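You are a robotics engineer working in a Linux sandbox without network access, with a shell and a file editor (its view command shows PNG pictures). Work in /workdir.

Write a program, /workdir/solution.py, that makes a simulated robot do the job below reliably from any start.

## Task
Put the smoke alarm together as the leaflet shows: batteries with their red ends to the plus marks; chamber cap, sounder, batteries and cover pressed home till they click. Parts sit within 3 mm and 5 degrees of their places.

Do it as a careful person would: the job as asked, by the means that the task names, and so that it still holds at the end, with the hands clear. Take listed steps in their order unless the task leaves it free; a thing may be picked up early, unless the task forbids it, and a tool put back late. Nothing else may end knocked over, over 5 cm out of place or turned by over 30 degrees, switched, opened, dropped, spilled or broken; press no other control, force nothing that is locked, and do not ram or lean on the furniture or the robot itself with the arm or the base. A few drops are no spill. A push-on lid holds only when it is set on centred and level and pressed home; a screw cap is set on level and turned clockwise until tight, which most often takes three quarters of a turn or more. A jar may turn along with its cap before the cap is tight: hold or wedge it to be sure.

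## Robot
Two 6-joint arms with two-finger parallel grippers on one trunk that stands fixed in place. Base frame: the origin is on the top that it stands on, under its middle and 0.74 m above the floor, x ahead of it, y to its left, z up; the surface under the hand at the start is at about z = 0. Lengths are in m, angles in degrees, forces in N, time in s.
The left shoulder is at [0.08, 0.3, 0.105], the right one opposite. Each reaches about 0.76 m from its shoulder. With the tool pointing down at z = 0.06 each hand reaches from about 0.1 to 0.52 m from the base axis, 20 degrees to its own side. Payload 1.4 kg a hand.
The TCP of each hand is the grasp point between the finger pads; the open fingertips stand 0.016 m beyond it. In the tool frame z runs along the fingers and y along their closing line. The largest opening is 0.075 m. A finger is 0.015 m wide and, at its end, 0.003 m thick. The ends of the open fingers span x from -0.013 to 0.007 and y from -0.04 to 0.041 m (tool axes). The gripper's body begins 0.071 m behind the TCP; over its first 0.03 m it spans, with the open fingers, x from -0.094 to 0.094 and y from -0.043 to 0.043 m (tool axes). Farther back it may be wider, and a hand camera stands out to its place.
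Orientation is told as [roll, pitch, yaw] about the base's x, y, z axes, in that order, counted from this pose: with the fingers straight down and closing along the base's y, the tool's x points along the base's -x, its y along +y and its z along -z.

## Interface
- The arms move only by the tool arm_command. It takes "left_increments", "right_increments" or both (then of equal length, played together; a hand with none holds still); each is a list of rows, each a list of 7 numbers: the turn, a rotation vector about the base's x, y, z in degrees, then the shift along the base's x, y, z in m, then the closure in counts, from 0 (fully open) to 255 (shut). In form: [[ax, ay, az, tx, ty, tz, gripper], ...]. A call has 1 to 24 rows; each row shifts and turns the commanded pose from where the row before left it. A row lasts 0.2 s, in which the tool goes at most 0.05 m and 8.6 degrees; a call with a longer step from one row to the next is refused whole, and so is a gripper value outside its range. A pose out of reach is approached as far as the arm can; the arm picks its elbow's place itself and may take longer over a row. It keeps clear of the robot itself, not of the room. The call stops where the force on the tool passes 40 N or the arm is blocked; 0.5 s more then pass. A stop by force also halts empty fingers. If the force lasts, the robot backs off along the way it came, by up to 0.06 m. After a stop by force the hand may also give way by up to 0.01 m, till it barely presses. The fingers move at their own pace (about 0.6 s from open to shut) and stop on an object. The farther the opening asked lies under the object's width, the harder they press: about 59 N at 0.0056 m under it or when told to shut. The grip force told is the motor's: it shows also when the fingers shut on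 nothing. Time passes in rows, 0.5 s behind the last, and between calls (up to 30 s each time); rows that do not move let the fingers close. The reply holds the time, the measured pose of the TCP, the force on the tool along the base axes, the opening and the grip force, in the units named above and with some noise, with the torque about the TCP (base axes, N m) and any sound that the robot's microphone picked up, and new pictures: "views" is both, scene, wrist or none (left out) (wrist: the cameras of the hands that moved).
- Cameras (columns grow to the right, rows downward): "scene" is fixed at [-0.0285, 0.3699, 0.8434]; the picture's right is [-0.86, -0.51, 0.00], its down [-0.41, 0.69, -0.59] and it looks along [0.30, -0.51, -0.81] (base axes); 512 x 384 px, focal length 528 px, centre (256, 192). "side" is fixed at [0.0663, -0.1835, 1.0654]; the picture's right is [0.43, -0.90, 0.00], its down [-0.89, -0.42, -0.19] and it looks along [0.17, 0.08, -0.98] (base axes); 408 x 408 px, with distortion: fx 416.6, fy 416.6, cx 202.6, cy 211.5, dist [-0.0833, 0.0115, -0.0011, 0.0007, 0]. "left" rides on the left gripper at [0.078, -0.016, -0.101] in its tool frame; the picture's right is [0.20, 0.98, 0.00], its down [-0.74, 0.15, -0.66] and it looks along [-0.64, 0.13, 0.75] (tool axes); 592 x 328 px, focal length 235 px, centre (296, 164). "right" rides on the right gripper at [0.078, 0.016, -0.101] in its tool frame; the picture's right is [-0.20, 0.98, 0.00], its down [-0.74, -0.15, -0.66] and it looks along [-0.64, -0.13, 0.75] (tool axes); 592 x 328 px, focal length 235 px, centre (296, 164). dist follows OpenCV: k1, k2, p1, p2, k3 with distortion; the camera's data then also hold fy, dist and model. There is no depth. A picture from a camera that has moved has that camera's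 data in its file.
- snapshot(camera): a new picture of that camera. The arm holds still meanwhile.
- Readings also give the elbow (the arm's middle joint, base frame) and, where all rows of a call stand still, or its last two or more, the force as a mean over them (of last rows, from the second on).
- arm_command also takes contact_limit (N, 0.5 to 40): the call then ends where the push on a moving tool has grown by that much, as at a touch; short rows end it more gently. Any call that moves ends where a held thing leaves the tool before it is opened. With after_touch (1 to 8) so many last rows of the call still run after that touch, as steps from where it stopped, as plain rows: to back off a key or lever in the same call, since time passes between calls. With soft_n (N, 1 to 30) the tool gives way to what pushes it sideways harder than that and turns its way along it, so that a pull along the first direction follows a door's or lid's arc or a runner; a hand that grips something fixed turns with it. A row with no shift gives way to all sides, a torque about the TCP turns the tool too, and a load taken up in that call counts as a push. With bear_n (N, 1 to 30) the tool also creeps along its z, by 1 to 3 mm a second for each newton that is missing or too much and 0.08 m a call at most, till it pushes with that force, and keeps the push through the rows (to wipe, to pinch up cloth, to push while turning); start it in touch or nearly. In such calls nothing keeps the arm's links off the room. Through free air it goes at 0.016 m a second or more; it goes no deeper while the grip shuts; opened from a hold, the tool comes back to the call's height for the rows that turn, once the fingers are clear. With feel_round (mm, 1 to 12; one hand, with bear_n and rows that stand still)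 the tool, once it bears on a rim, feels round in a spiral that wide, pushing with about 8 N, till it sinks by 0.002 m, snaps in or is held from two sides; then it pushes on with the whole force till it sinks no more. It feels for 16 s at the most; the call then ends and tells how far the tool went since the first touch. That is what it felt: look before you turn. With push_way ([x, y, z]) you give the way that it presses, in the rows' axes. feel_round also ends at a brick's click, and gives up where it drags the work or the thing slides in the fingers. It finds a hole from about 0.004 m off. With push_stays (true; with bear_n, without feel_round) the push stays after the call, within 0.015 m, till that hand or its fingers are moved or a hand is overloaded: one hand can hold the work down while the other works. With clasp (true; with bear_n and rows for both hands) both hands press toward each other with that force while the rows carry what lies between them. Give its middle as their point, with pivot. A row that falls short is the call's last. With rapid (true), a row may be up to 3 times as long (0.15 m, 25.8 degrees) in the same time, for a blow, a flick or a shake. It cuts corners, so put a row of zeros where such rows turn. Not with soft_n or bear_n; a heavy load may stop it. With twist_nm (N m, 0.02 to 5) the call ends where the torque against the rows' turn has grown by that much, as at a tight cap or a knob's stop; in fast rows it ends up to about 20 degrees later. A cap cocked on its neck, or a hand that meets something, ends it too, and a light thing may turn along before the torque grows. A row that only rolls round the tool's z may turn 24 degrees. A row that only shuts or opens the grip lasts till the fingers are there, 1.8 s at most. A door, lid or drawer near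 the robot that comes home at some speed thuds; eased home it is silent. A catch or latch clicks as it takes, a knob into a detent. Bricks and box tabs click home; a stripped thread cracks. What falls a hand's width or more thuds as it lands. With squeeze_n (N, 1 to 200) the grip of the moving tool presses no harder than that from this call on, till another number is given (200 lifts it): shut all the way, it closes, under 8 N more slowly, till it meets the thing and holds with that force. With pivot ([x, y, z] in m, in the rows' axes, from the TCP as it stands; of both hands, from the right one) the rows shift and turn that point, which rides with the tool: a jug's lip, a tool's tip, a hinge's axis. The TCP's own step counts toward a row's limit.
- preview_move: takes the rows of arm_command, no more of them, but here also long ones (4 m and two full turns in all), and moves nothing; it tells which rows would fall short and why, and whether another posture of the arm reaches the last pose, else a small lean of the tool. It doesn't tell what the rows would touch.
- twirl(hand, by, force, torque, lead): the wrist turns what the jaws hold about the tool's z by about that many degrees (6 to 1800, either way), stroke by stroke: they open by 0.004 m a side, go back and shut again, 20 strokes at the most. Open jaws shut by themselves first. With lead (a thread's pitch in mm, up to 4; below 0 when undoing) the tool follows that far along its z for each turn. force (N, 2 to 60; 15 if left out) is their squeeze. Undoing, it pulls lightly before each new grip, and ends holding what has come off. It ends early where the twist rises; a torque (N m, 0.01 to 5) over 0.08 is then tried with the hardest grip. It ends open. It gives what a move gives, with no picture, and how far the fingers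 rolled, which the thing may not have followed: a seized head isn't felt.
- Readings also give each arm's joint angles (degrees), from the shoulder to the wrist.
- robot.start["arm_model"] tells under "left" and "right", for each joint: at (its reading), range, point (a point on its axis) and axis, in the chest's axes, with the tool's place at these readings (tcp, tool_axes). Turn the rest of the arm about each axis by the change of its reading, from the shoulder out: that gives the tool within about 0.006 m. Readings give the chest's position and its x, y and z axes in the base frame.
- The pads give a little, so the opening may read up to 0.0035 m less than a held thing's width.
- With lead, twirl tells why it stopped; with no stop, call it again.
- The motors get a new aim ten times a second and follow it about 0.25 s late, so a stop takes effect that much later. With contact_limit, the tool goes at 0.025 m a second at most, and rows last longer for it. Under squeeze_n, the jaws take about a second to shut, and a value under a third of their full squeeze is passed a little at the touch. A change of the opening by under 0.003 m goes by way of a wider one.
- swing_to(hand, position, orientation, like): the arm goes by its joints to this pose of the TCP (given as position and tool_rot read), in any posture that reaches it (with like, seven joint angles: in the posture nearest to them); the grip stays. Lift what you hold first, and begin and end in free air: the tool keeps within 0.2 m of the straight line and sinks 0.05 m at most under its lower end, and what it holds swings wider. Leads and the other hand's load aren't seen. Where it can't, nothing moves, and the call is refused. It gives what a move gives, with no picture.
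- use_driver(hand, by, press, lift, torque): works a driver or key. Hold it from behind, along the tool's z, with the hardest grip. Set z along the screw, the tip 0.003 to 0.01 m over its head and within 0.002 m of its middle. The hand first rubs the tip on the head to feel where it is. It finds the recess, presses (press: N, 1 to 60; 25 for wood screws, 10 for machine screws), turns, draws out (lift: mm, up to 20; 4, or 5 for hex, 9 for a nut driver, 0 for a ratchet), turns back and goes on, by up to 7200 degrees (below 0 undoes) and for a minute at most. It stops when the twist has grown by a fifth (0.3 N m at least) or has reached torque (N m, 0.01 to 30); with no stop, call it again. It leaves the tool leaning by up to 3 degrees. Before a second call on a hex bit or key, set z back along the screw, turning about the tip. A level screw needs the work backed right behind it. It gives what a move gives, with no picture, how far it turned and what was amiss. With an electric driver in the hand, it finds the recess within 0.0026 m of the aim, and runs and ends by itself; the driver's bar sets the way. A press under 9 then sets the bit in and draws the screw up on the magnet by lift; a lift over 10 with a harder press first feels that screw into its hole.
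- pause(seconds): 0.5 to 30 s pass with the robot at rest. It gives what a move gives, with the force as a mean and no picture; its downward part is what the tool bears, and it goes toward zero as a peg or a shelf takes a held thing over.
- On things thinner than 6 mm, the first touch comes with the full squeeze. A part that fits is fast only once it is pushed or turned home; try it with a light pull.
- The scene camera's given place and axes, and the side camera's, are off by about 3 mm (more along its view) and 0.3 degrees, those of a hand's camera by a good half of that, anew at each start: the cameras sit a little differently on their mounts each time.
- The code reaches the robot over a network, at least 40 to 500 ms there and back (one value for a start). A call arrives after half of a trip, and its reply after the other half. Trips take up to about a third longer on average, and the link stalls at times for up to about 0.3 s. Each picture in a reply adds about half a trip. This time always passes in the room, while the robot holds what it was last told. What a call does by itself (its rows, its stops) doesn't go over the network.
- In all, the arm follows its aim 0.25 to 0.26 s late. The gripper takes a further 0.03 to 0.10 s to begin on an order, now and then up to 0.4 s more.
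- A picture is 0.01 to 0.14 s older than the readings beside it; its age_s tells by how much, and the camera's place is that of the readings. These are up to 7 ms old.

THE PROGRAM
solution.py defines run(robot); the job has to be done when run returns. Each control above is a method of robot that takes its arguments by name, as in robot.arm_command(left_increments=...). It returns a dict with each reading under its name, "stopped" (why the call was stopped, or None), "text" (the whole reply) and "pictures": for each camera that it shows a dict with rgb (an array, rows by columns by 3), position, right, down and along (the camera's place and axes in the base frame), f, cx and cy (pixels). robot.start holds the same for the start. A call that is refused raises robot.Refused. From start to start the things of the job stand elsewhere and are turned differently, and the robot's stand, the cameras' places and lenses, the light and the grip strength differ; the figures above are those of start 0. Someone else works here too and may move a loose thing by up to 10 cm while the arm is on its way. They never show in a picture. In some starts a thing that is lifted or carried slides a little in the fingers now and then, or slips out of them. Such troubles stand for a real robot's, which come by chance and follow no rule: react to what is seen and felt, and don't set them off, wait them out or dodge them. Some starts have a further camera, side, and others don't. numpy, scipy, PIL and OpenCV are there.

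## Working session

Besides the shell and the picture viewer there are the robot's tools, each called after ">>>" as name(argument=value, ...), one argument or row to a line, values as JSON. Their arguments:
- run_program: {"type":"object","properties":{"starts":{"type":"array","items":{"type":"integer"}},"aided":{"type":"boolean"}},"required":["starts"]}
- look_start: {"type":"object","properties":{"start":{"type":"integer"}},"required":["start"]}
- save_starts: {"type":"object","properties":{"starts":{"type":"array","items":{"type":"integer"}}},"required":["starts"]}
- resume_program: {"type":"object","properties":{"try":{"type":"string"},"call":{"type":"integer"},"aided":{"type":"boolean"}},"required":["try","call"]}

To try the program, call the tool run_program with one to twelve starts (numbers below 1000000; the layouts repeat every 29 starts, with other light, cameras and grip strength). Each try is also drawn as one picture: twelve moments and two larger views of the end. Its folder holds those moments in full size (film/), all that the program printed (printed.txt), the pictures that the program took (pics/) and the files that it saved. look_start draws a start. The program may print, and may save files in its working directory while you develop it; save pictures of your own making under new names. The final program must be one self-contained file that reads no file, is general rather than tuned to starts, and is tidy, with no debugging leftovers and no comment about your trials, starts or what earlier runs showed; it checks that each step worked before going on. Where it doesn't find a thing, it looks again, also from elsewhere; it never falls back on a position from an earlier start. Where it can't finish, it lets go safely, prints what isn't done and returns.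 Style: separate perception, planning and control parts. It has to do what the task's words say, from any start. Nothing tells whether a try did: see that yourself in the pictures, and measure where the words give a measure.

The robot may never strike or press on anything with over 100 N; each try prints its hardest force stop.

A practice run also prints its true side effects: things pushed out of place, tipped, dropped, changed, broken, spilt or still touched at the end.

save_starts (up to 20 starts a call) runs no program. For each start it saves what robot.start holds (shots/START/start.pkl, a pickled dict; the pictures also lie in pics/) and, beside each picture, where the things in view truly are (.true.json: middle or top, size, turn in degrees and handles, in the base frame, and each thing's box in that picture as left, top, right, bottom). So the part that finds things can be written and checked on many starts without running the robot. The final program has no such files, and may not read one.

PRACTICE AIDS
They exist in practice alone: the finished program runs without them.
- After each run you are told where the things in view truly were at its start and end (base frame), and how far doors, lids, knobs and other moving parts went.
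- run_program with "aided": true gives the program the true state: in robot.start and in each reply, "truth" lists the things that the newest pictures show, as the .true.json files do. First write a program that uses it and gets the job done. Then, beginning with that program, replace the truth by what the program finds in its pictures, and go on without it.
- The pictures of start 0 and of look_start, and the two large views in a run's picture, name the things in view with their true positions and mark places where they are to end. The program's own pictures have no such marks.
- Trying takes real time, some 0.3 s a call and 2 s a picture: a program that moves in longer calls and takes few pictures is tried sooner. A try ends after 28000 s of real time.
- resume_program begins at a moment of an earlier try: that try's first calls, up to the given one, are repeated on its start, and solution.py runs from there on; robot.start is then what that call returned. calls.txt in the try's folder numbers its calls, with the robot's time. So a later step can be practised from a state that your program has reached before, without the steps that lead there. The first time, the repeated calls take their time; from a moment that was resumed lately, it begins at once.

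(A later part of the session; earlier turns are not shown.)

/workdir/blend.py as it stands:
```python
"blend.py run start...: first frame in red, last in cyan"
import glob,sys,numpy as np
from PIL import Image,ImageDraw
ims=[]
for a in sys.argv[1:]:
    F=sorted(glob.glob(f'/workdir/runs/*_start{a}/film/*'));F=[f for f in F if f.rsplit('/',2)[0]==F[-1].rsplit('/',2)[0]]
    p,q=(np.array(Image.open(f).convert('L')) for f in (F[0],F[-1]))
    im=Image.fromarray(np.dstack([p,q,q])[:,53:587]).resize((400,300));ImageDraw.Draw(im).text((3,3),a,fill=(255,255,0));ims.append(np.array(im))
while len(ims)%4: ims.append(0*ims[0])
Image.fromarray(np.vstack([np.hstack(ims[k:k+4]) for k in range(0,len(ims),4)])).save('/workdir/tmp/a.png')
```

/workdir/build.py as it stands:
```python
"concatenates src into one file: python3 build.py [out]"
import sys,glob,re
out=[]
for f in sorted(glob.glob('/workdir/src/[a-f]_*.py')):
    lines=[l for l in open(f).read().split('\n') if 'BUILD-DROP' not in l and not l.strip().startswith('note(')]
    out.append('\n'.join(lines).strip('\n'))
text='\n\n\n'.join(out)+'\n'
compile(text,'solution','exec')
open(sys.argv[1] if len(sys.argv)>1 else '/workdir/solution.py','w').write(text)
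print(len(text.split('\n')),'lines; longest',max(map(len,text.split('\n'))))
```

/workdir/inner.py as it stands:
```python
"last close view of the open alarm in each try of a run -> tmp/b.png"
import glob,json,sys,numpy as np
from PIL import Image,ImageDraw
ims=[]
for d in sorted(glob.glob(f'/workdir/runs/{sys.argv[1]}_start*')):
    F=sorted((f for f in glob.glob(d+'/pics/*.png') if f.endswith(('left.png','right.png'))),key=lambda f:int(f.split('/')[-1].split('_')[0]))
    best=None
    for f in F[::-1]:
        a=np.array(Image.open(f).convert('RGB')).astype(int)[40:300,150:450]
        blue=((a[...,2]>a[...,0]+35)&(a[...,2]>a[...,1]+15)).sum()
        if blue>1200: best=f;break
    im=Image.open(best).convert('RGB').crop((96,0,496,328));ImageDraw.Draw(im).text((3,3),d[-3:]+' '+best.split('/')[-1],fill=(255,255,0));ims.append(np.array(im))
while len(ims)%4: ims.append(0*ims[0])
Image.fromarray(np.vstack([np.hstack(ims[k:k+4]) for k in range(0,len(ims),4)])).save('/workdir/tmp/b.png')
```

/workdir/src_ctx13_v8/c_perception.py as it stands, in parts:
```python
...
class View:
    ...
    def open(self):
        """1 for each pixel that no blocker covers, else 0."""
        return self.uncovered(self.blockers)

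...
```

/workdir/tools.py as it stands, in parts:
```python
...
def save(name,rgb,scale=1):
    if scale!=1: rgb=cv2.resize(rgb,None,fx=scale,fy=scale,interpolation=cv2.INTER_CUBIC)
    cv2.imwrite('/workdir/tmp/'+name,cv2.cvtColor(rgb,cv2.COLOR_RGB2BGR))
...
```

>>> run_program(
  starts=[527,528,529,530,531],
)

```text
start 527: the program ran to its end; ended at 533 s after 348 calls; force stops 0; side effects: none; picture: runs/072_start527/film.png
truly, at the start (base frame, m): circuit board middle [0.247, 0.485, 0.013], turned -113.0 degrees; insect screen middle [0.407, 0.461, 0.005], turned 108.0 degrees; red test plunger middle [0.222, 0.394, 0.022], turned 165.0 degrees; chamber cap middle [0.174, 0.601, 0.006], turned 155.0 degrees; sounder middle [0.34, 0.431, 0.008], turned 67.0 degrees; blue battery middle [0.447, 0.04, 0.007], turned 33.0 degrees; blue battery middle [0.144, 0.204, 0.007], turned 95.0 degrees; alarm cover middle [0.277, -0.177, 0.027], turned -153.0 degrees; battery rest middle [0.265, 0.025, 0.006], turned -90.0 degrees; white pizza box lid flap middle [0.21, -0.682, 0.002], turned to 0.0 degrees (shut 90.0, open 0.0)
truly, at the end (base frame, m): circuit board middle [0.319, 0.209, 0.043], turned -90.0 degrees; insect screen middle [0.318, 0.177, 0.042], turned 31.0 degrees; red test plunger middle [0.32, 0.209, 0.058], turned 47.0 degrees; chamber cap middle [0.319, 0.177, 0.053], turned 49.0 degrees; sounder middle [0.319, 0.241, 0.04], turned 66.0 degrees; blue battery middle [0.364, 0.21, 0.037], turned -90.0 degrees; blue battery middle [0.276, 0.21, 0.037], turned -90.0 degrees; alarm cover middle [0.32, 0.21, 0.049], turned -48.0 degrees; battery rest middle [0.265, 0.025, 0.006], turned -90.0 degrees; white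 pizza box lid flap middle [0.21, -0.682, 0.002], turned to 0.0 degrees (shut 90.0, open 0.0); leaflet middle [0.592, 0.326, 0.133], turned -96.0 degrees
truly, parts that move: white pizza box lid flap turns from 90 (shut) to 0 (open) degrees: 0 at the start, 0 to 0 on the way, 0 at the end
The smoke alarm is assembled.

start 528: the program ran to its end; ended at 546 s after 377 calls; force stops 0; side effects: none; picture: runs/072_start528/film.png
truly, at the start (base frame, m): circuit board middle [0.27, 0.459, 0.013], turned -135.0 degrees; insect screen middle [0.428, 0.546, 0.005], turned -104.0 degrees; red test plunger middle [0.175, 0.555, 0.022], turned 122.0 degrees; chamber cap middle [0.159, 0.258, 0.006], turned -84.0 degrees; sounder middle [0.161, 0.13, 0.008], turned -7.0 degrees; blue battery middle [0.364, 0.013, 0.013], turned -179.0 degrees; blue battery middle [0.146, -0.088, 0.007], turned -91.0 degrees; alarm cover middle [0.401, -0.19, 0.027], turned -18.0 degrees; leaflet middle [0.587, 0.28, 0.133], turned -78.0 degrees; battery rest middle [0.332, 0.04, 0.006], turned -84.0 degrees
truly, at the end (base frame, m): red test plunger middle [0.319, 0.211, 0.058], turned -44.0 degrees; blue battery middle [0.276, 0.21, 0.038], turned -90.0 degrees; alarm cover middle [0.32, 0.21, 0.049], turned -5.0 degrees; battery rest middle [0.332, 0.055, 0.006], turned -82.0 degrees; white pizza box lid flap middle [0.21, -0.682, 0.002], turned to 0.0 degrees (shut 90.0, open 0.0); leaflet middle [0.587, 0.28, 0.133], turned -78.0 degrees
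truly, parts that move: white pizza box lid flap turns from 90 (shut) to 0 (open) degrees: 0 at the start, 0 to 0 on the way, 0 at the end
Setback: the cover slipped out of the fingers.
Setback: the cover slipped out of the fingers.
The smoke alarm is assembled.

start 529: the program ran to its end; ended at 637 s after 396 calls; force stops 0; side effects: none; picture: runs/072_start529/film.png
truly, at the start (base frame, m): circuit board middle [0.379, 0.615, 0.013], turned -34.0 degrees; insect screen middle [0.345, 0.469, 0.005], turned 16.0 degrees; red test plunger middle [0.208, 0.338, 0.022], turned 128.0 degrees; chamber cap middle [0.57, 0.414, 0.006], turned -90.0 degrees; sounder middle [0.313, 0.402, 0.008], turned -141.0 degrees; blue battery middle [0.098, -0.005, 0.007], turned -140.0 degrees; blue battery middle [0.135, 0.174, 0.007], turned 112.0 degrees; alarm cover middle [0.438, -0.205, 0.027], turned 128.0 degrees; battery rest middle [0.265, 0.025, 0.006], turned -90.0 degrees
truly, at the end (base frame, m): circuit board middle [0.32, 0.209, 0.043], turned -90.0 degrees; insect screen middle [0.321, 0.177, 0.042], turned -60.0 degrees; red test plunger middle [0.32, 0.209, 0.058], turned 8.0 degrees; chamber cap middle [0.32, 0.177, 0.053], turned 58.0 degrees; sounder middle [0.32, 0.241, 0.04], turned -128.0 degrees; blue battery middle [0.276, 0.21, 0.037], turned -90.0 degrees; blue battery middle [0.364, 0.21, 0.037], turned -90.0 degrees; alarm cover middle [0.32, 0.21, 0.049], turned 157.0 degrees; battery rest middle [0.265, 0.025, 0.006], turned -90.0 degrees; white pizza box lid flap middle [0.21, -0.682, 0.002], turned to 0.0 degrees (shut 90.0, open 0.0)
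truly, parts that move: white pizza box lid flap turns from 90 (shut) to 0 (open) degrees: 0 at the start, 0 to 0 on the way, 0 at the end
Setback: there is no room for the hand at the battery.
The smoke alarm is assembled.

start 530: the program ran to its end; ended at 536 s after 352 calls; force stops 0; side effects: none; picture: runs/072_start530/film.png
truly, at the start (base frame, m): circuit board middle [0.391, 0.221, 0.013], turned -151.0 degrees; insect screen middle [0.433, 0.075, 0.005], turned 120.0 degrees; red test plunger middle [0.22, 0.217, 0.022], turned -91.0 degrees; chamber cap middle [0.326, 0.11, 0.006], turned -139.0 degrees; sounder middle [0.113, -0.036, 0.008], turned 3.0 degrees; blue battery middle [0.444, -0.308, 0.007], turned -124.0 degrees; blue battery middle [0.108, -0.128, 0.007], turned 154.0 degrees; alarm cover middle [0.313, -0.44, 0.027], turned -23.0 degrees; battery rest middle [0.265, -0.275, 0.006], turned -90.0 degrees; leaflet middle [0.6, -0.031, 0.133], turned -95.0 degrees
truly, at the end (base frame, m): circuit board middle [0.321, -0.091, 0.043], turned -90.0 degrees; insect screen middle [0.321, -0.122, 0.042], turned 151.0 degrees; red test plunger middle [0.32, -0.091, 0.058], turned -135.0 degrees; chamber cap middle [0.321, -0.123, 0.053], turned -64.0 degrees; sounder middle [0.321, -0.059, 0.04], turned -28.0 degrees; blue battery middle [0.364, -0.09, 0.037], turned -91.0 degrees; blue battery middle [0.276, -0.09, 0.037], turned -90.0 degrees; alarm cover middle [0.32, -0.09, 0.049], turned 68.0 degrees; battery rest middle [0.265, -0.275, 0.006], turned -90.0 degrees
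The smoke alarm is assembled.

start 531: the program ran to its end; ended at 594 s after 407 calls; force stops 0; side effects: none; picture: runs/072_start531/film.png
truly, at the start (base frame, m): circuit board middle [0.161, 0.153, 0.013], turned -129.0 degrees; insect screen middle [0.295, 0.195, 0.005], turned 163.0 degrees; red test plunger middle [0.249, 0.293, 0.022], turned -24.0 degrees; chamber cap middle [0.397, 0.113, 0.006], turned 151.0 degrees; sounder middle [0.392, -0.249, 0.008], turned 65.0 degrees; blue battery middle [0.442, -0.24, 0.007], turned -104.0 degrees; blue battery middle [0.154, -0.021, 0.007], turned 61.0 degrees; alarm cover middle [0.432, -0.52, 0.027], turned 161.0 degrees; battery rest middle [0.265, -0.275, 0.006], turned -90.0 degrees; leaflet middle [0.591, -0.14, 0.133], turned -89.0 degrees
truly, at the end (base frame, m): circuit board middle [0.321, -0.091, 0.043], turned -90.0 degrees; insect screen middle [0.321, -0.122, 0.042], turned 87.0 degrees; red test plunger middle [0.32, -0.09, 0.058], turned -119.0 degrees; chamber cap middle [0.321, -0.123, 0.053], turned 136.0 degrees; sounder middle [0.321, -0.059, 0.04], turned 94.0 degrees; blue battery middle [0.364, -0.09, 0.037], turned -90.0 degrees; blue battery middle [0.276, -0.09, 0.037], turned -91.0 degrees; alarm cover middle [0.32, -0.09, 0.049], turned 147.0 degrees; battery rest middle [0.265, -0.275, 0.006], turned -90.0 degrees; leaflet middle [0.591, -0.14, 0.133], turned -89.0 degrees
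The smoke alarm is assembled.
```

```bash
cd /workdir && python3 inner.py '07[12]' && python3 blend.py $(seq 515 531) && python3 -c "
from PIL import Image
for n in 'ab':
    im=Image.open(f'tmp/{n}.png');im.resize((1400,int(im.size[1]*1400/im.size[0]))).save(f'tmp/{n}.png')
"; for s in 070_start504 070_start507 071_start515 071_start516 071_start521 071_start524 071_start525 072_start528; do echo $s $(tail -1 runs/$s/calls.txt); done
```

```text
070_start504 362 551.7 s arm_command
070_start507 295 500.0 s arm_command
071_start515 301 442.1 s arm_command
071_start516 293 464.2 s arm_command
071_start521 374 571.5 s arm_command
071_start524 399 625.3 s arm_command
071_start525 340 520.7 s arm_command
072_start528 377 546.3 s arm_command
```

View /workdir/tmp/b.png

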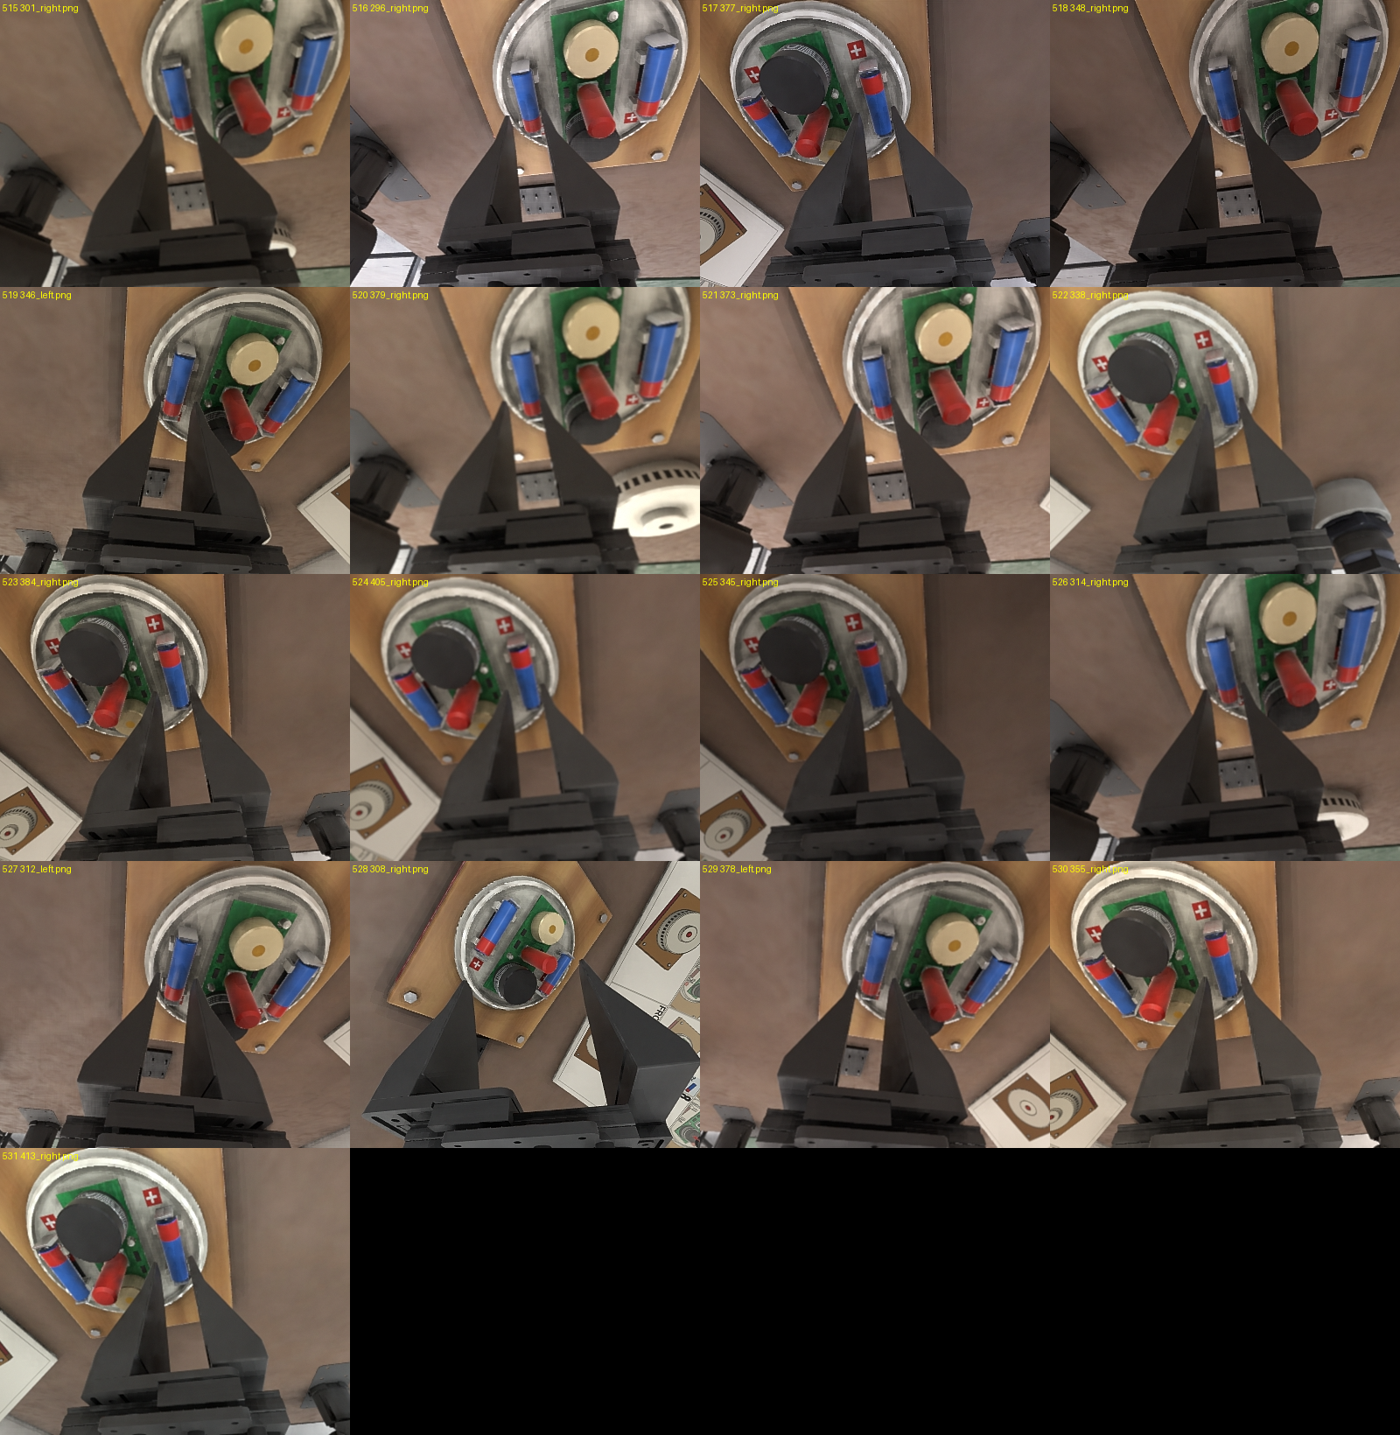

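View /workdir/tmp/a.png

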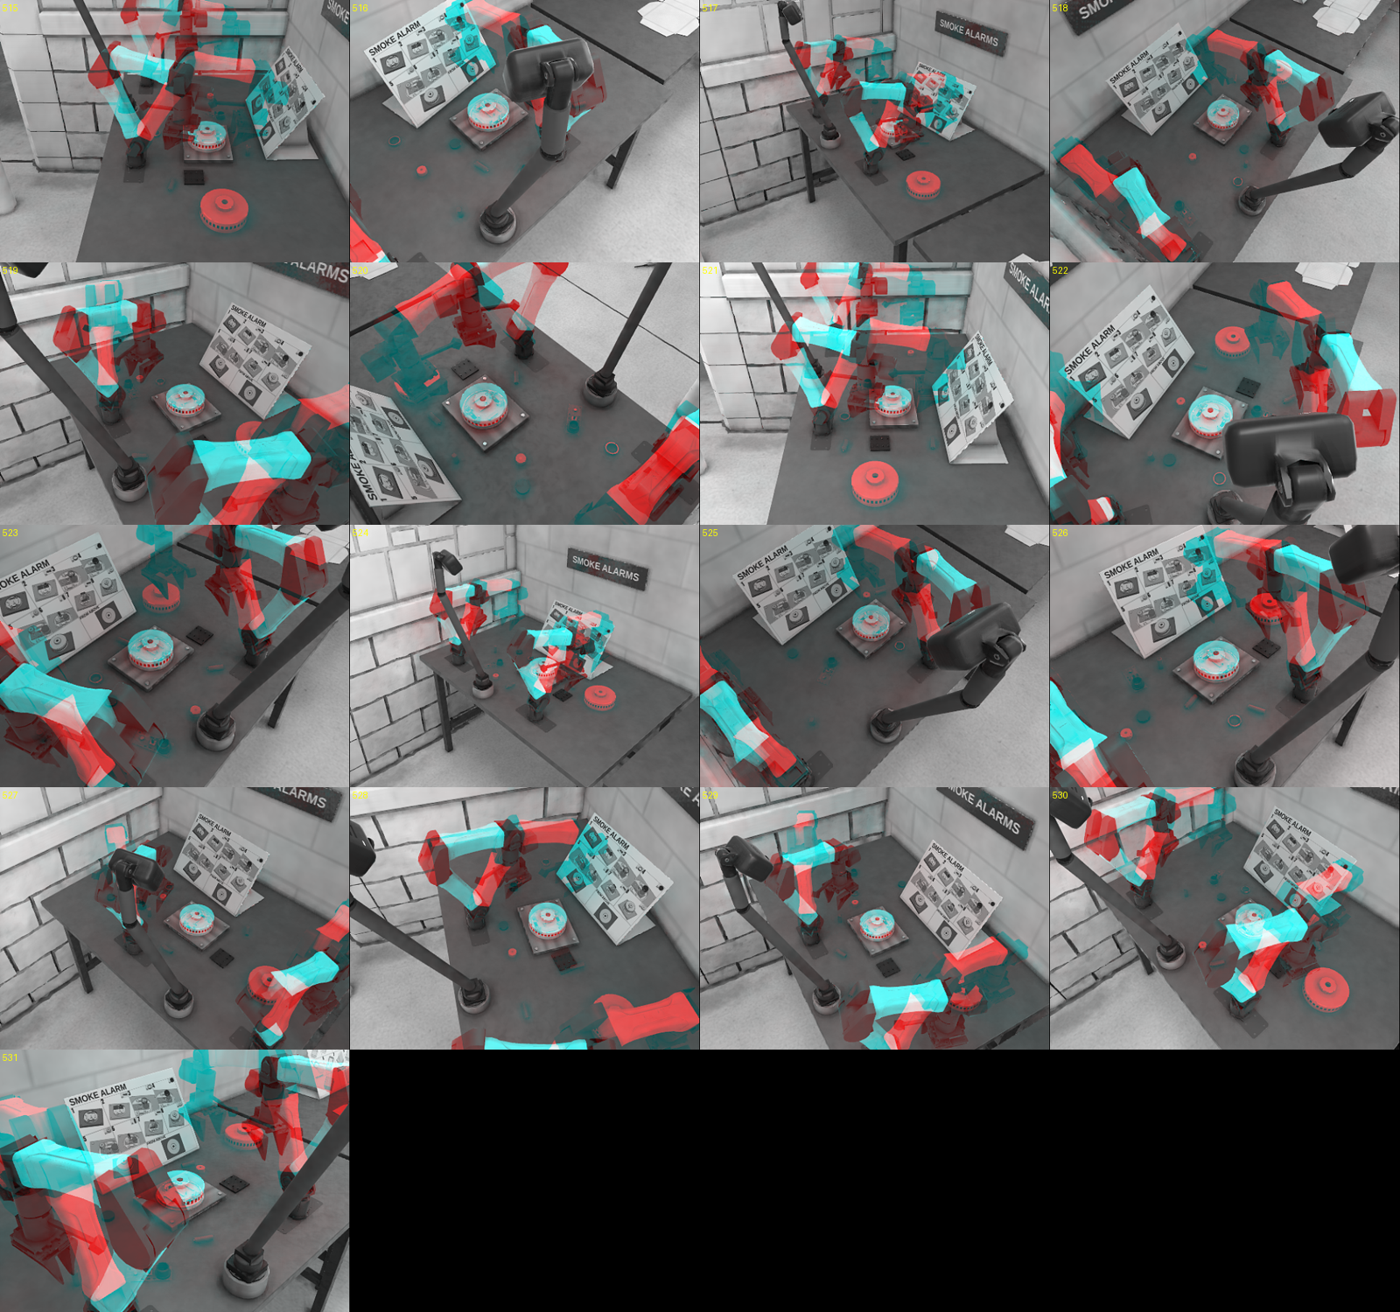

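```bash
cd /workdir && printf 'def run(robot):\n    pass\n' > solution.py
```

```text
(no output)
```

>>> resume_program(
  try="070_start507",
  call=262,
)

```text
start 507: the program ran to its end; ended at 448 s after 0 calls; force stops 0; side effects: none; picture: runs/073_start507/film.png
truly, at the start (base frame, m): circuit board middle [0.298, -0.008, 0.013], turned -21.0 degrees; insect screen middle [0.125, -0.17, 0.005], turned 54.0 degrees; red test plunger middle [0.184, 0.115, 0.022], turned -47.0 degrees; chamber cap middle [0.408, -0.063, 0.006], turned -72.0 degrees; sounder middle [0.307, -0.084, 0.008], turned -126.0 degrees; blue battery middle [0.144, -0.269, 0.007], turned -21.0 degrees; blue battery middle [0.452, -0.335, 0.007], turned -131.0 degrees; alarm cover middle [0.414, -0.497, 0.027], turned -86.0 degrees; battery rest middle [0.265, -0.425, 0.006], turned -90.0 degrees; leaflet middle [0.622, -0.217, 0.133], turned -93.0 degrees
truly, at the end (base frame, m): circuit board middle [0.321, -0.241, 0.043], turned -90.0 degrees; red test plunger middle [0.32, -0.241, 0.058], turned 73.0 degrees; chamber cap middle [0.321, -0.273, 0.053], turned -89.0 degrees; blue battery middle [0.276, -0.24, 0.038], turned -91.0 degrees; blue battery middle [0.364, -0.24, 0.037], turned -90.0 degrees; alarm cover middle [0.414, -0.497, 0.027], turned -86.0 degrees; battery rest middle [0.265, -0.425, 0.006], turned -90.0 degrees; leaflet middle [0.622, -0.217, 0.133], turned -93.0 degrees
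```

>>> resume_program(
  try="070_start504",
  call=328,
)

```text
start 504: the program ran to its end; ended at 501 s after 0 calls; force stops 0; side effects: al button is still touched; picture: runs/074_start504/film.png
truly, at the start (base frame, m): circuit board middle [0.135, 0.179, 0.013], turned -10.0 degrees; insect screen middle [0.187, -0.104, 0.005], turned -2.0 degrees; red test plunger middle [0.451, -0.224, 0.022], turned 34.0 degrees; chamber cap middle [0.353, 0.011, 0.006], turned -23.0 degrees; sounder middle [0.366, 0.179, 0.008], turned 72.0 degrees; blue battery middle [0.192, -0.173, 0.007], turned 91.0 degrees; blue battery middle [0.355, -0.452, 0.007], turned -104.0 degrees; alarm cover middle [0.392, -0.624, 0.027], turned 14.0 degrees; battery rest middle [0.265, -0.425, 0.006], turned -90.0 degrees; leaflet middle [0.608, -0.164, 0.133], turned -86.0 degrees
truly, at the end (base frame, m): circuit board middle [0.321, -0.24, 0.043], turned -90.0 degrees; insect screen middle [0.322, -0.272, 0.043], turned -91.0 degrees; red test plunger middle [0.324, -0.24, 0.059], turned 61.0 degrees; chamber cap middle [0.321, -0.272, 0.054], turned -23.0 degrees; sounder middle [0.321, -0.208, 0.041], turned 12.0 degrees; blue battery middle [0.364, -0.24, 0.037], turned -90.0 degrees; blue battery middle [0.276, -0.24, 0.037], turned -90.0 degrees; alarm cover middle [0.392, -0.624, 0.027], turned 14.0 degrees; battery rest middle [0.265, -0.425, 0.006], turned -90.0 degrees; leaflet middle [0.608, -0.164, 0.133], turned -86.0 degrees
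```

>>> resume_program(
  try="071_start515",
  call=268,
)

```text
start 515: the program ran to its end; ended at 397 s after 0 calls; force stops 0; side effects: none; picture: runs/075_start515/film.png
truly, at the start (base frame, m): circuit board middle [0.372, 0.02, 0.013], turned -47.0 degrees; insect screen middle [0.123, -0.125, 0.005], turned -135.0 degrees; red test plunger middle [0.468, -0.251, 0.022], turned 135.0 degrees; chamber cap middle [0.435, -0.095, 0.006], turned 68.0 degrees; sounder middle [0.363, 0.171, 0.008], turned 173.0 degrees; blue battery middle [0.213, -0.026, 0.007], turned -165.0 degrees; blue battery middle [0.19, -0.418, 0.007], turned -105.0 degrees; alarm cover middle [0.348, -0.537, 0.027], turned 20.0 degrees; battery rest middle [0.265, -0.375, 0.006], turned -90.0 degrees; leaflet middle [0.621, -0.069, 0.133], turned -89.0 degrees
truly, at the end (base frame, m): circuit board middle [0.321, -0.19, 0.043], turned -90.0 degrees; insect screen middle [0.32, -0.221, 0.042], turned -151.0 degrees; red test plunger middle [0.32, -0.19, 0.058], turned 150.0 degrees; chamber cap middle [0.321, -0.222, 0.053], turned 53.0 degrees; sounder middle [0.321, -0.158, 0.04], turned -68.0 degrees; blue battery middle [0.364, -0.19, 0.037], turned -91.0 degrees; blue battery middle [0.276, -0.19, 0.037], turned -90.0 degrees; alarm cover middle [0.348, -0.537, 0.027], turned 20.0 degrees; battery rest middle [0.265, -0.375, 0.006], turned -90.0 degrees
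```

>>> resume_program(
  try="071_start516",
  call=260,
)

```text
start 516: the program ran to its end; ended at 417 s after 0 calls; force stops 0; side effects: none; picture: runs/076_start516/film.png
truly, at the start (base frame, m): circuit board middle [0.064, -0.152, 0.013], turned -73.0 degrees; insect screen middle [0.464, 0.055, 0.005], turned 71.0 degrees; red test plunger middle [0.1, 0.056, 0.022], turned 21.0 degrees; chamber cap middle [0.314, -0.085, 0.006], turned 51.0 degrees; sounder middle [0.301, 0.055, 0.008], turned -112.0 degrees; blue battery middle [0.182, -0.091, 0.007], turned -170.0 degrees; blue battery middle [0.141, -0.52, 0.007], turned -115.0 degrees; alarm cover middle [0.298, -0.62, 0.027], turned -118.0 degrees; leaflet middle [0.585, -0.225, 0.133], turned -82.0 degrees; battery rest middle [0.265, -0.425, 0.006], turned -90.0 degrees
truly, at the end (base frame, m): circuit board middle [0.321, -0.241, 0.043], turned -90.0 degrees; insect screen middle [0.321, -0.273, 0.042], turned -33.0 degrees; red test plunger middle [0.32, -0.241, 0.058], turned 0.0 degrees; chamber cap middle [0.321, -0.273, 0.053], turned 22.0 degrees; sounder middle [0.321, -0.209, 0.04], turned -142.0 degrees; blue battery middle [0.364, -0.24, 0.037], turned -91.0 degrees; blue battery middle [0.276, -0.24, 0.037], turned -90.0 degrees; alarm cover middle [0.298, -0.62, 0.027], turned -118.0 degrees; battery rest middle [0.265, -0.425, 0.006], turned -90.0 degrees
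```

>>> resume_program(
  try="071_start521",
  call=340,
)

```text
start 521: the program ran to its end; ended at 523 s after 0 calls; force stops 0; side effects: al cover is still touched; picture: runs/077_start521/film.png
truly, at the start (base frame, m): circuit board middle [0.196, -0.042, 0.013], turned 16.0 degrees; insect screen middle [0.138, -0.236, 0.005], turned -102.0 degrees; red test plunger middle [0.362, -0.018, 0.022], turned 175.0 degrees; chamber cap middle [0.255, 0.137, 0.006], turned 111.0 degrees; sounder middle [0.435, 0.211, 0.008], turned -53.0 degrees; blue battery middle [0.145, -0.387, 0.007], turned -102.0 degrees; blue battery middle [0.448, -0.386, 0.007], turned -101.0 degrees; alarm cover middle [0.243, -0.559, 0.027], turned 81.0 degrees; leaflet middle [0.588, -0.266, 0.133], turned -91.0 degrees; battery rest middle [0.265, -0.375, 0.006], turned -90.0 degrees
truly, at the end (base frame, m): circuit board middle [0.32, -0.191, 0.043], turned -90.0 degrees; insect screen middle [0.321, -0.222, 0.042], turned -42.0 degrees; red test plunger middle [0.32, -0.191, 0.058], turned -155.0 degrees; chamber cap middle [0.32, -0.223, 0.053], turned 156.0 degrees; sounder middle [0.32, -0.159, 0.04], turned -128.0 degrees; blue battery middle [0.364, -0.19, 0.037], turned -90.0 degrees; alarm cover middle [0.243, -0.559, 0.027], turned 81.0 degrees; battery rest middle [0.265, -0.375, 0.006], turned -90.0 degrees; leaflet middle [0.588, -0.266, 0.133], turned -91.0 degrees
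```

>>> resume_program(
  try="072_start528",
  call=345,
)

```text
start 528: the program ran to its end; ended at 500 s after 0 calls; force stops 0; side effects: al cover is still touched; picture: runs/078_start528/film.png
truly, at the start (base frame, m): circuit board middle [0.27, 0.459, 0.013], turned -135.0 degrees; insect screen middle [0.428, 0.546, 0.005], turned -104.0 degrees; red test plunger middle [0.175, 0.555, 0.022], turned 122.0 degrees; chamber cap middle [0.159, 0.258, 0.006], turned -84.0 degrees; sounder middle [0.161, 0.13, 0.008], turned -7.0 degrees; blue battery middle [0.364, 0.013, 0.013], turned -179.0 degrees; blue battery middle [0.146, -0.088, 0.007], turned -91.0 degrees; alarm cover middle [0.401, -0.19, 0.027], turned -18.0 degrees; leaflet middle [0.587, 0.28, 0.133], turned -78.0 degrees; battery rest middle [0.332, 0.04, 0.006], turned -84.0 degrees
truly, at the end (base frame, m): circuit board middle [0.319, 0.211, 0.043], turned -90.0 degrees; insect screen middle [0.32, 0.177, 0.042], turned -180.0 degrees; red test plunger middle [0.319, 0.211, 0.058], turned -44.0 degrees; chamber cap middle [0.319, 0.179, 0.053], turned -129.0 degrees; sounder middle [0.319, 0.243, 0.04], turned 84.0 degrees; blue battery middle [0.364, 0.21, 0.037], turned -89.0 degrees; blue battery middle [0.276, 0.21, 0.038], turned -90.0 degrees; alarm cover middle [0.177, -0.02, 0.027], turned 25.0 degrees; battery rest middle [0.332, 0.055, 0.006], turned -82.0 degrees; white pizza box lid flap middle [0.21, -0.682, 0.002], turned to 0.0 degrees (shut 90.0, open 0.0)
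truly, parts that move: white pizza box lid flap turns from 90 (shut) to 0 (open) degrees: 0 at the start, 0 to 0 on the way, 0 at the end
```

```bash
cd /workdir && python3 build.py && cmp solution.py runs/072_start531/solution.py && echo "restored: same file as was tried"; grep -nE "open\(|pickle|truth|note\(|BUILD|import " solution.py; grep -n "print(" solution.py
```

```text
2087 lines; longest 131
restored: same file as was tried
5:import re
6:from contextlib import suppress
7:from copy import copy
8:from functools import cached_property
9:from itertools import islice, product
11:import cv2
12:import numpy as np
13:from scipy.optimize import least_squares
14:from scipy.spatial import ConvexHull
15:from scipy.spatial.transform import Rotation
708:    def open(self):
2051:                print("Setback: %s." % trouble)
2070:            print("Stopped: %s." % setback)
2081:        print("The smoke alarm is assembled.")
2084:        print("Stopped: %s. Not fitted: %s." % (setback, ", ".join(left)))
```

```bash
cd /workdir && sed -n 312,336p runs/070_start504/calls.txt | tr '\n' ';'; ls runs/070_start504/pics | grep png | tail -16 | tr '\n' ' '; echo; ls runs/070_start507/pics | grep png | sed -n 15,45p | tr '\n' ' '; ls runs/074_start504/film runs/074_start504/pics; grep -n "def hand_solids" -B22 -A50 src/a_geometry.py
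```

```text
312 480.9 s arm_command;313 481.9 s arm_command;314 482.8 s arm_command;315 483.8 s arm_command;316 484.8 s arm_command;317 485.8 s arm_command;318 486.5 s arm_command;319 487.8 s arm_command;320 488.8 s arm_command;321 490.5 s arm_command;322 491.5 s arm_command;323 493.6 s arm_command;324 494.4 s arm_command;325 496.2 s arm_command;326 498.2 s arm_command;327 498.9 s arm_command;328 500.8 s arm_command;329 500.9 s preview_move;330 505.9 s arm_command;331 506.7 s arm_command;332 508.9 s arm_command;333 509.7 s arm_command;334 511.9 s arm_command;335 512.6 s arm_command;336 513.7 s arm_command;341_right.png 344_right.png 347_right.png 349_right.png 358_right.png 364_right.png 367_right.png 372_right.png 374_right.png 376_right.png 380_right.png 384_right.png 386_right.png 396_right.png 399_right.png 402_right.png 
049_right.png 051_right.png 060_right.png 064_right.png 069_right.png 071_scene.png 072_side.png 076_right.png 078_right.png 081_right.png 084_right.png 088_right.png 091_right.png 104_right.png 108_right.png 113_right.png 116_right.png 118_right.png 124_right.png 127_right.png 129_right.png 141_right.png 146_right.png 150_right.png 154_right.png 157_right.png 159_right.png 166_right.png 169_right.png 171_right.png 181_right.png runs/074_start504/film:
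00_0s.png
01_30s.png
02_60s.png
03_85s.png
04_117s.png
05_150s.png
06_177s.png
07_222s.png
08_277s.png
09_347s.png
10_410s.png
11_501s.png
204-    return np.nan_to_num(room[..., which].min(-1), nan=-99.0)
205-
206-
207-def jacobian(side, joints):
208-    """Step of the tool for one degree of each joint, in columns."""
209-    return gap(forward(side, joints), forward(side, joints + 0.01 * np.eye(6))).T / 0.01
210-
211-
212-def nominal_mount(side):
213-    """The wrist camera's pose in the tool frame."""
214-    mount = shift(77.8, 15.7, -101.0) @ turn(Z, 101.7) @ turn(X, -41.07)
215-    return np.diag([1, side, 1, 1]) @ mount @ np.diag([side, 1, 1, 1])
216-
217-
218-# A finger's corners: x, z and the thickness outward from its pad.
219-FINGER = np.array([(x, y, z) for x, z, thick in (
220-    (7, 16, 2), (0, 16, 2), (8.5, -9, 5), (-21, -7, 5), (8.5, -57, 24), (-46, -36, 12), (8.5, -66, 25), (-50, -66, 25))
221-    for y in (0, thick)])
222-FINGERS = {k: [Solid(corners * (1, k, 1)) for corners in (FINGER[:8], FINGER[4:])] for k in (-1, 1)}
223-PALM = block((-94, 14), (-62, 62), (-100, -59))
224-
225-
226:def hand_solids(opening):
227-    return [PALM] + [solid.at(shift(y=k * opening / 2)) for k in FINGERS for solid in FINGERS[k]]
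228-
229-
230-def arm_balls(side, opening):
231-    """Balls (x, y, z, radius) that cover each link of link_poses, in its own frame."""
232-    fingers = [(x, k * (opening / 2 + y), z, radius) for k in (-1, 1) for x, y, z, radius in (
233-        (5, 1.5, 14, 2), (1, 1.5, 14, 2), (5, 2, 6, 3), (-5, 2, 6, 3), (4, 2, -3, 4), (-12, 2, -3, 4), (3, 4, -16, 6),
234-        (-10, 4, -16, 6), (-22, 4, -16, 6), (0, 7, -32, 10), (-28, 6, -32, 10), (-4, 12, -56, 15), (-40, 12, -56, 15))]
235-    palm = [(x, y, -85, 26) for x in (-8, -70) for y in (-40, 0, 40)]
236-    camera = [(82, 16 * side, -112, 30), (40, 8 * side, -110, 25)]
237-    return [np.array(balls, float) for balls in (
238-        [(0, 0, z, 48) for z in (0, 66, 132, 198, 264)],
239-        [(0, 0, 0, 45), (60, 0, 55, 42), (120, 0, 60, 38), (180, 0, 60, 38), (245, 0, 60, 45)],
240-        [(30, 0, -25, 40), (75, 0, -70, 40), (30, 0, -74, 38)],
241-        [(0, 0, 0, 40), (0, 0, -45, 38)],
242-        fingers + palm + camera)]
243-
244-
245-def body_balls(side, joints, opening, load=np.zeros((0, 4))):
246-    """Centres, radii and link numbers of the balls that cover an arm and its load."""
247-    groups = arm_balls(side, opening)
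248-    groups[-1] = np.vstack([groups[-1], load])
249-    centres = [apply(T, balls[:, :3]) for T, balls in zip(link_poses(side, joints), groups)]
250-    links = np.repeat(np.arange(len(groups)), [len(balls) for balls in groups])
251-    return np.concatenate(centres, -2), np.vstack(groups)[:, 3], links
252-
253-
254-def axis_distance(points, start, end):
255-    way = np.subtract(end, start)
256-    share = np.clip(((points - start) * way).sum(-1) / (way * way).sum(-1), 0, 1)
257-    return norm(points - start - share[..., None] * way, axis=-1)
258-
259-
260-def guard_room(joints, opening):
261-    """How far a posture is from being refused as too near the robot's own body; the same for both arms.
262-
263-    The robot keeps balls round its hand out of capsules round its mast, foot and upper arm.
264-    """
265-    upper, _, wrist, _, tool = link_poses(1, joints)
266-    half = opening / 2
267-    pairs = ((-1, half + 1.5, -4, 18), (-44, half - 12.5, -67, 48), (-3, half + 12.5, -60, 24), (-99, 53, -67, 5))
268-    balls = np.vstack([pairs, np.multiply(pairs, (1, -1, 1, 1)), (88, 21, -114, 19), (-63, 7, -87, 41)])
269-    centres = np.concatenate([apply(tool, balls[:, :3]), apply(wrist, [(81, 16, -76)])], -2)
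270-    capsules = (((-5, 0, 0), (-5, 0, 39), 46), ((15, 0, 60), (-226, 0, 600), 19), (*FOOT_AXIS, 33),
271-                ((60, -300, 101), (60, -300, 103), 56), (apply(upper, [(-2, 0, 28)]), apply(upper, [(-50, 0, 264)]), 43))
272-    gaps = np.min([axis_distance(centres, start, end) - radius for start, end, radius in capsules], 0)
273-    return (gaps - np.r_[balls[:, 3], 20]).min(-1)
274-
275-
276-def foot_room(points):ls: cannot access 'runs/074_start504/pics': No such file or directory
```

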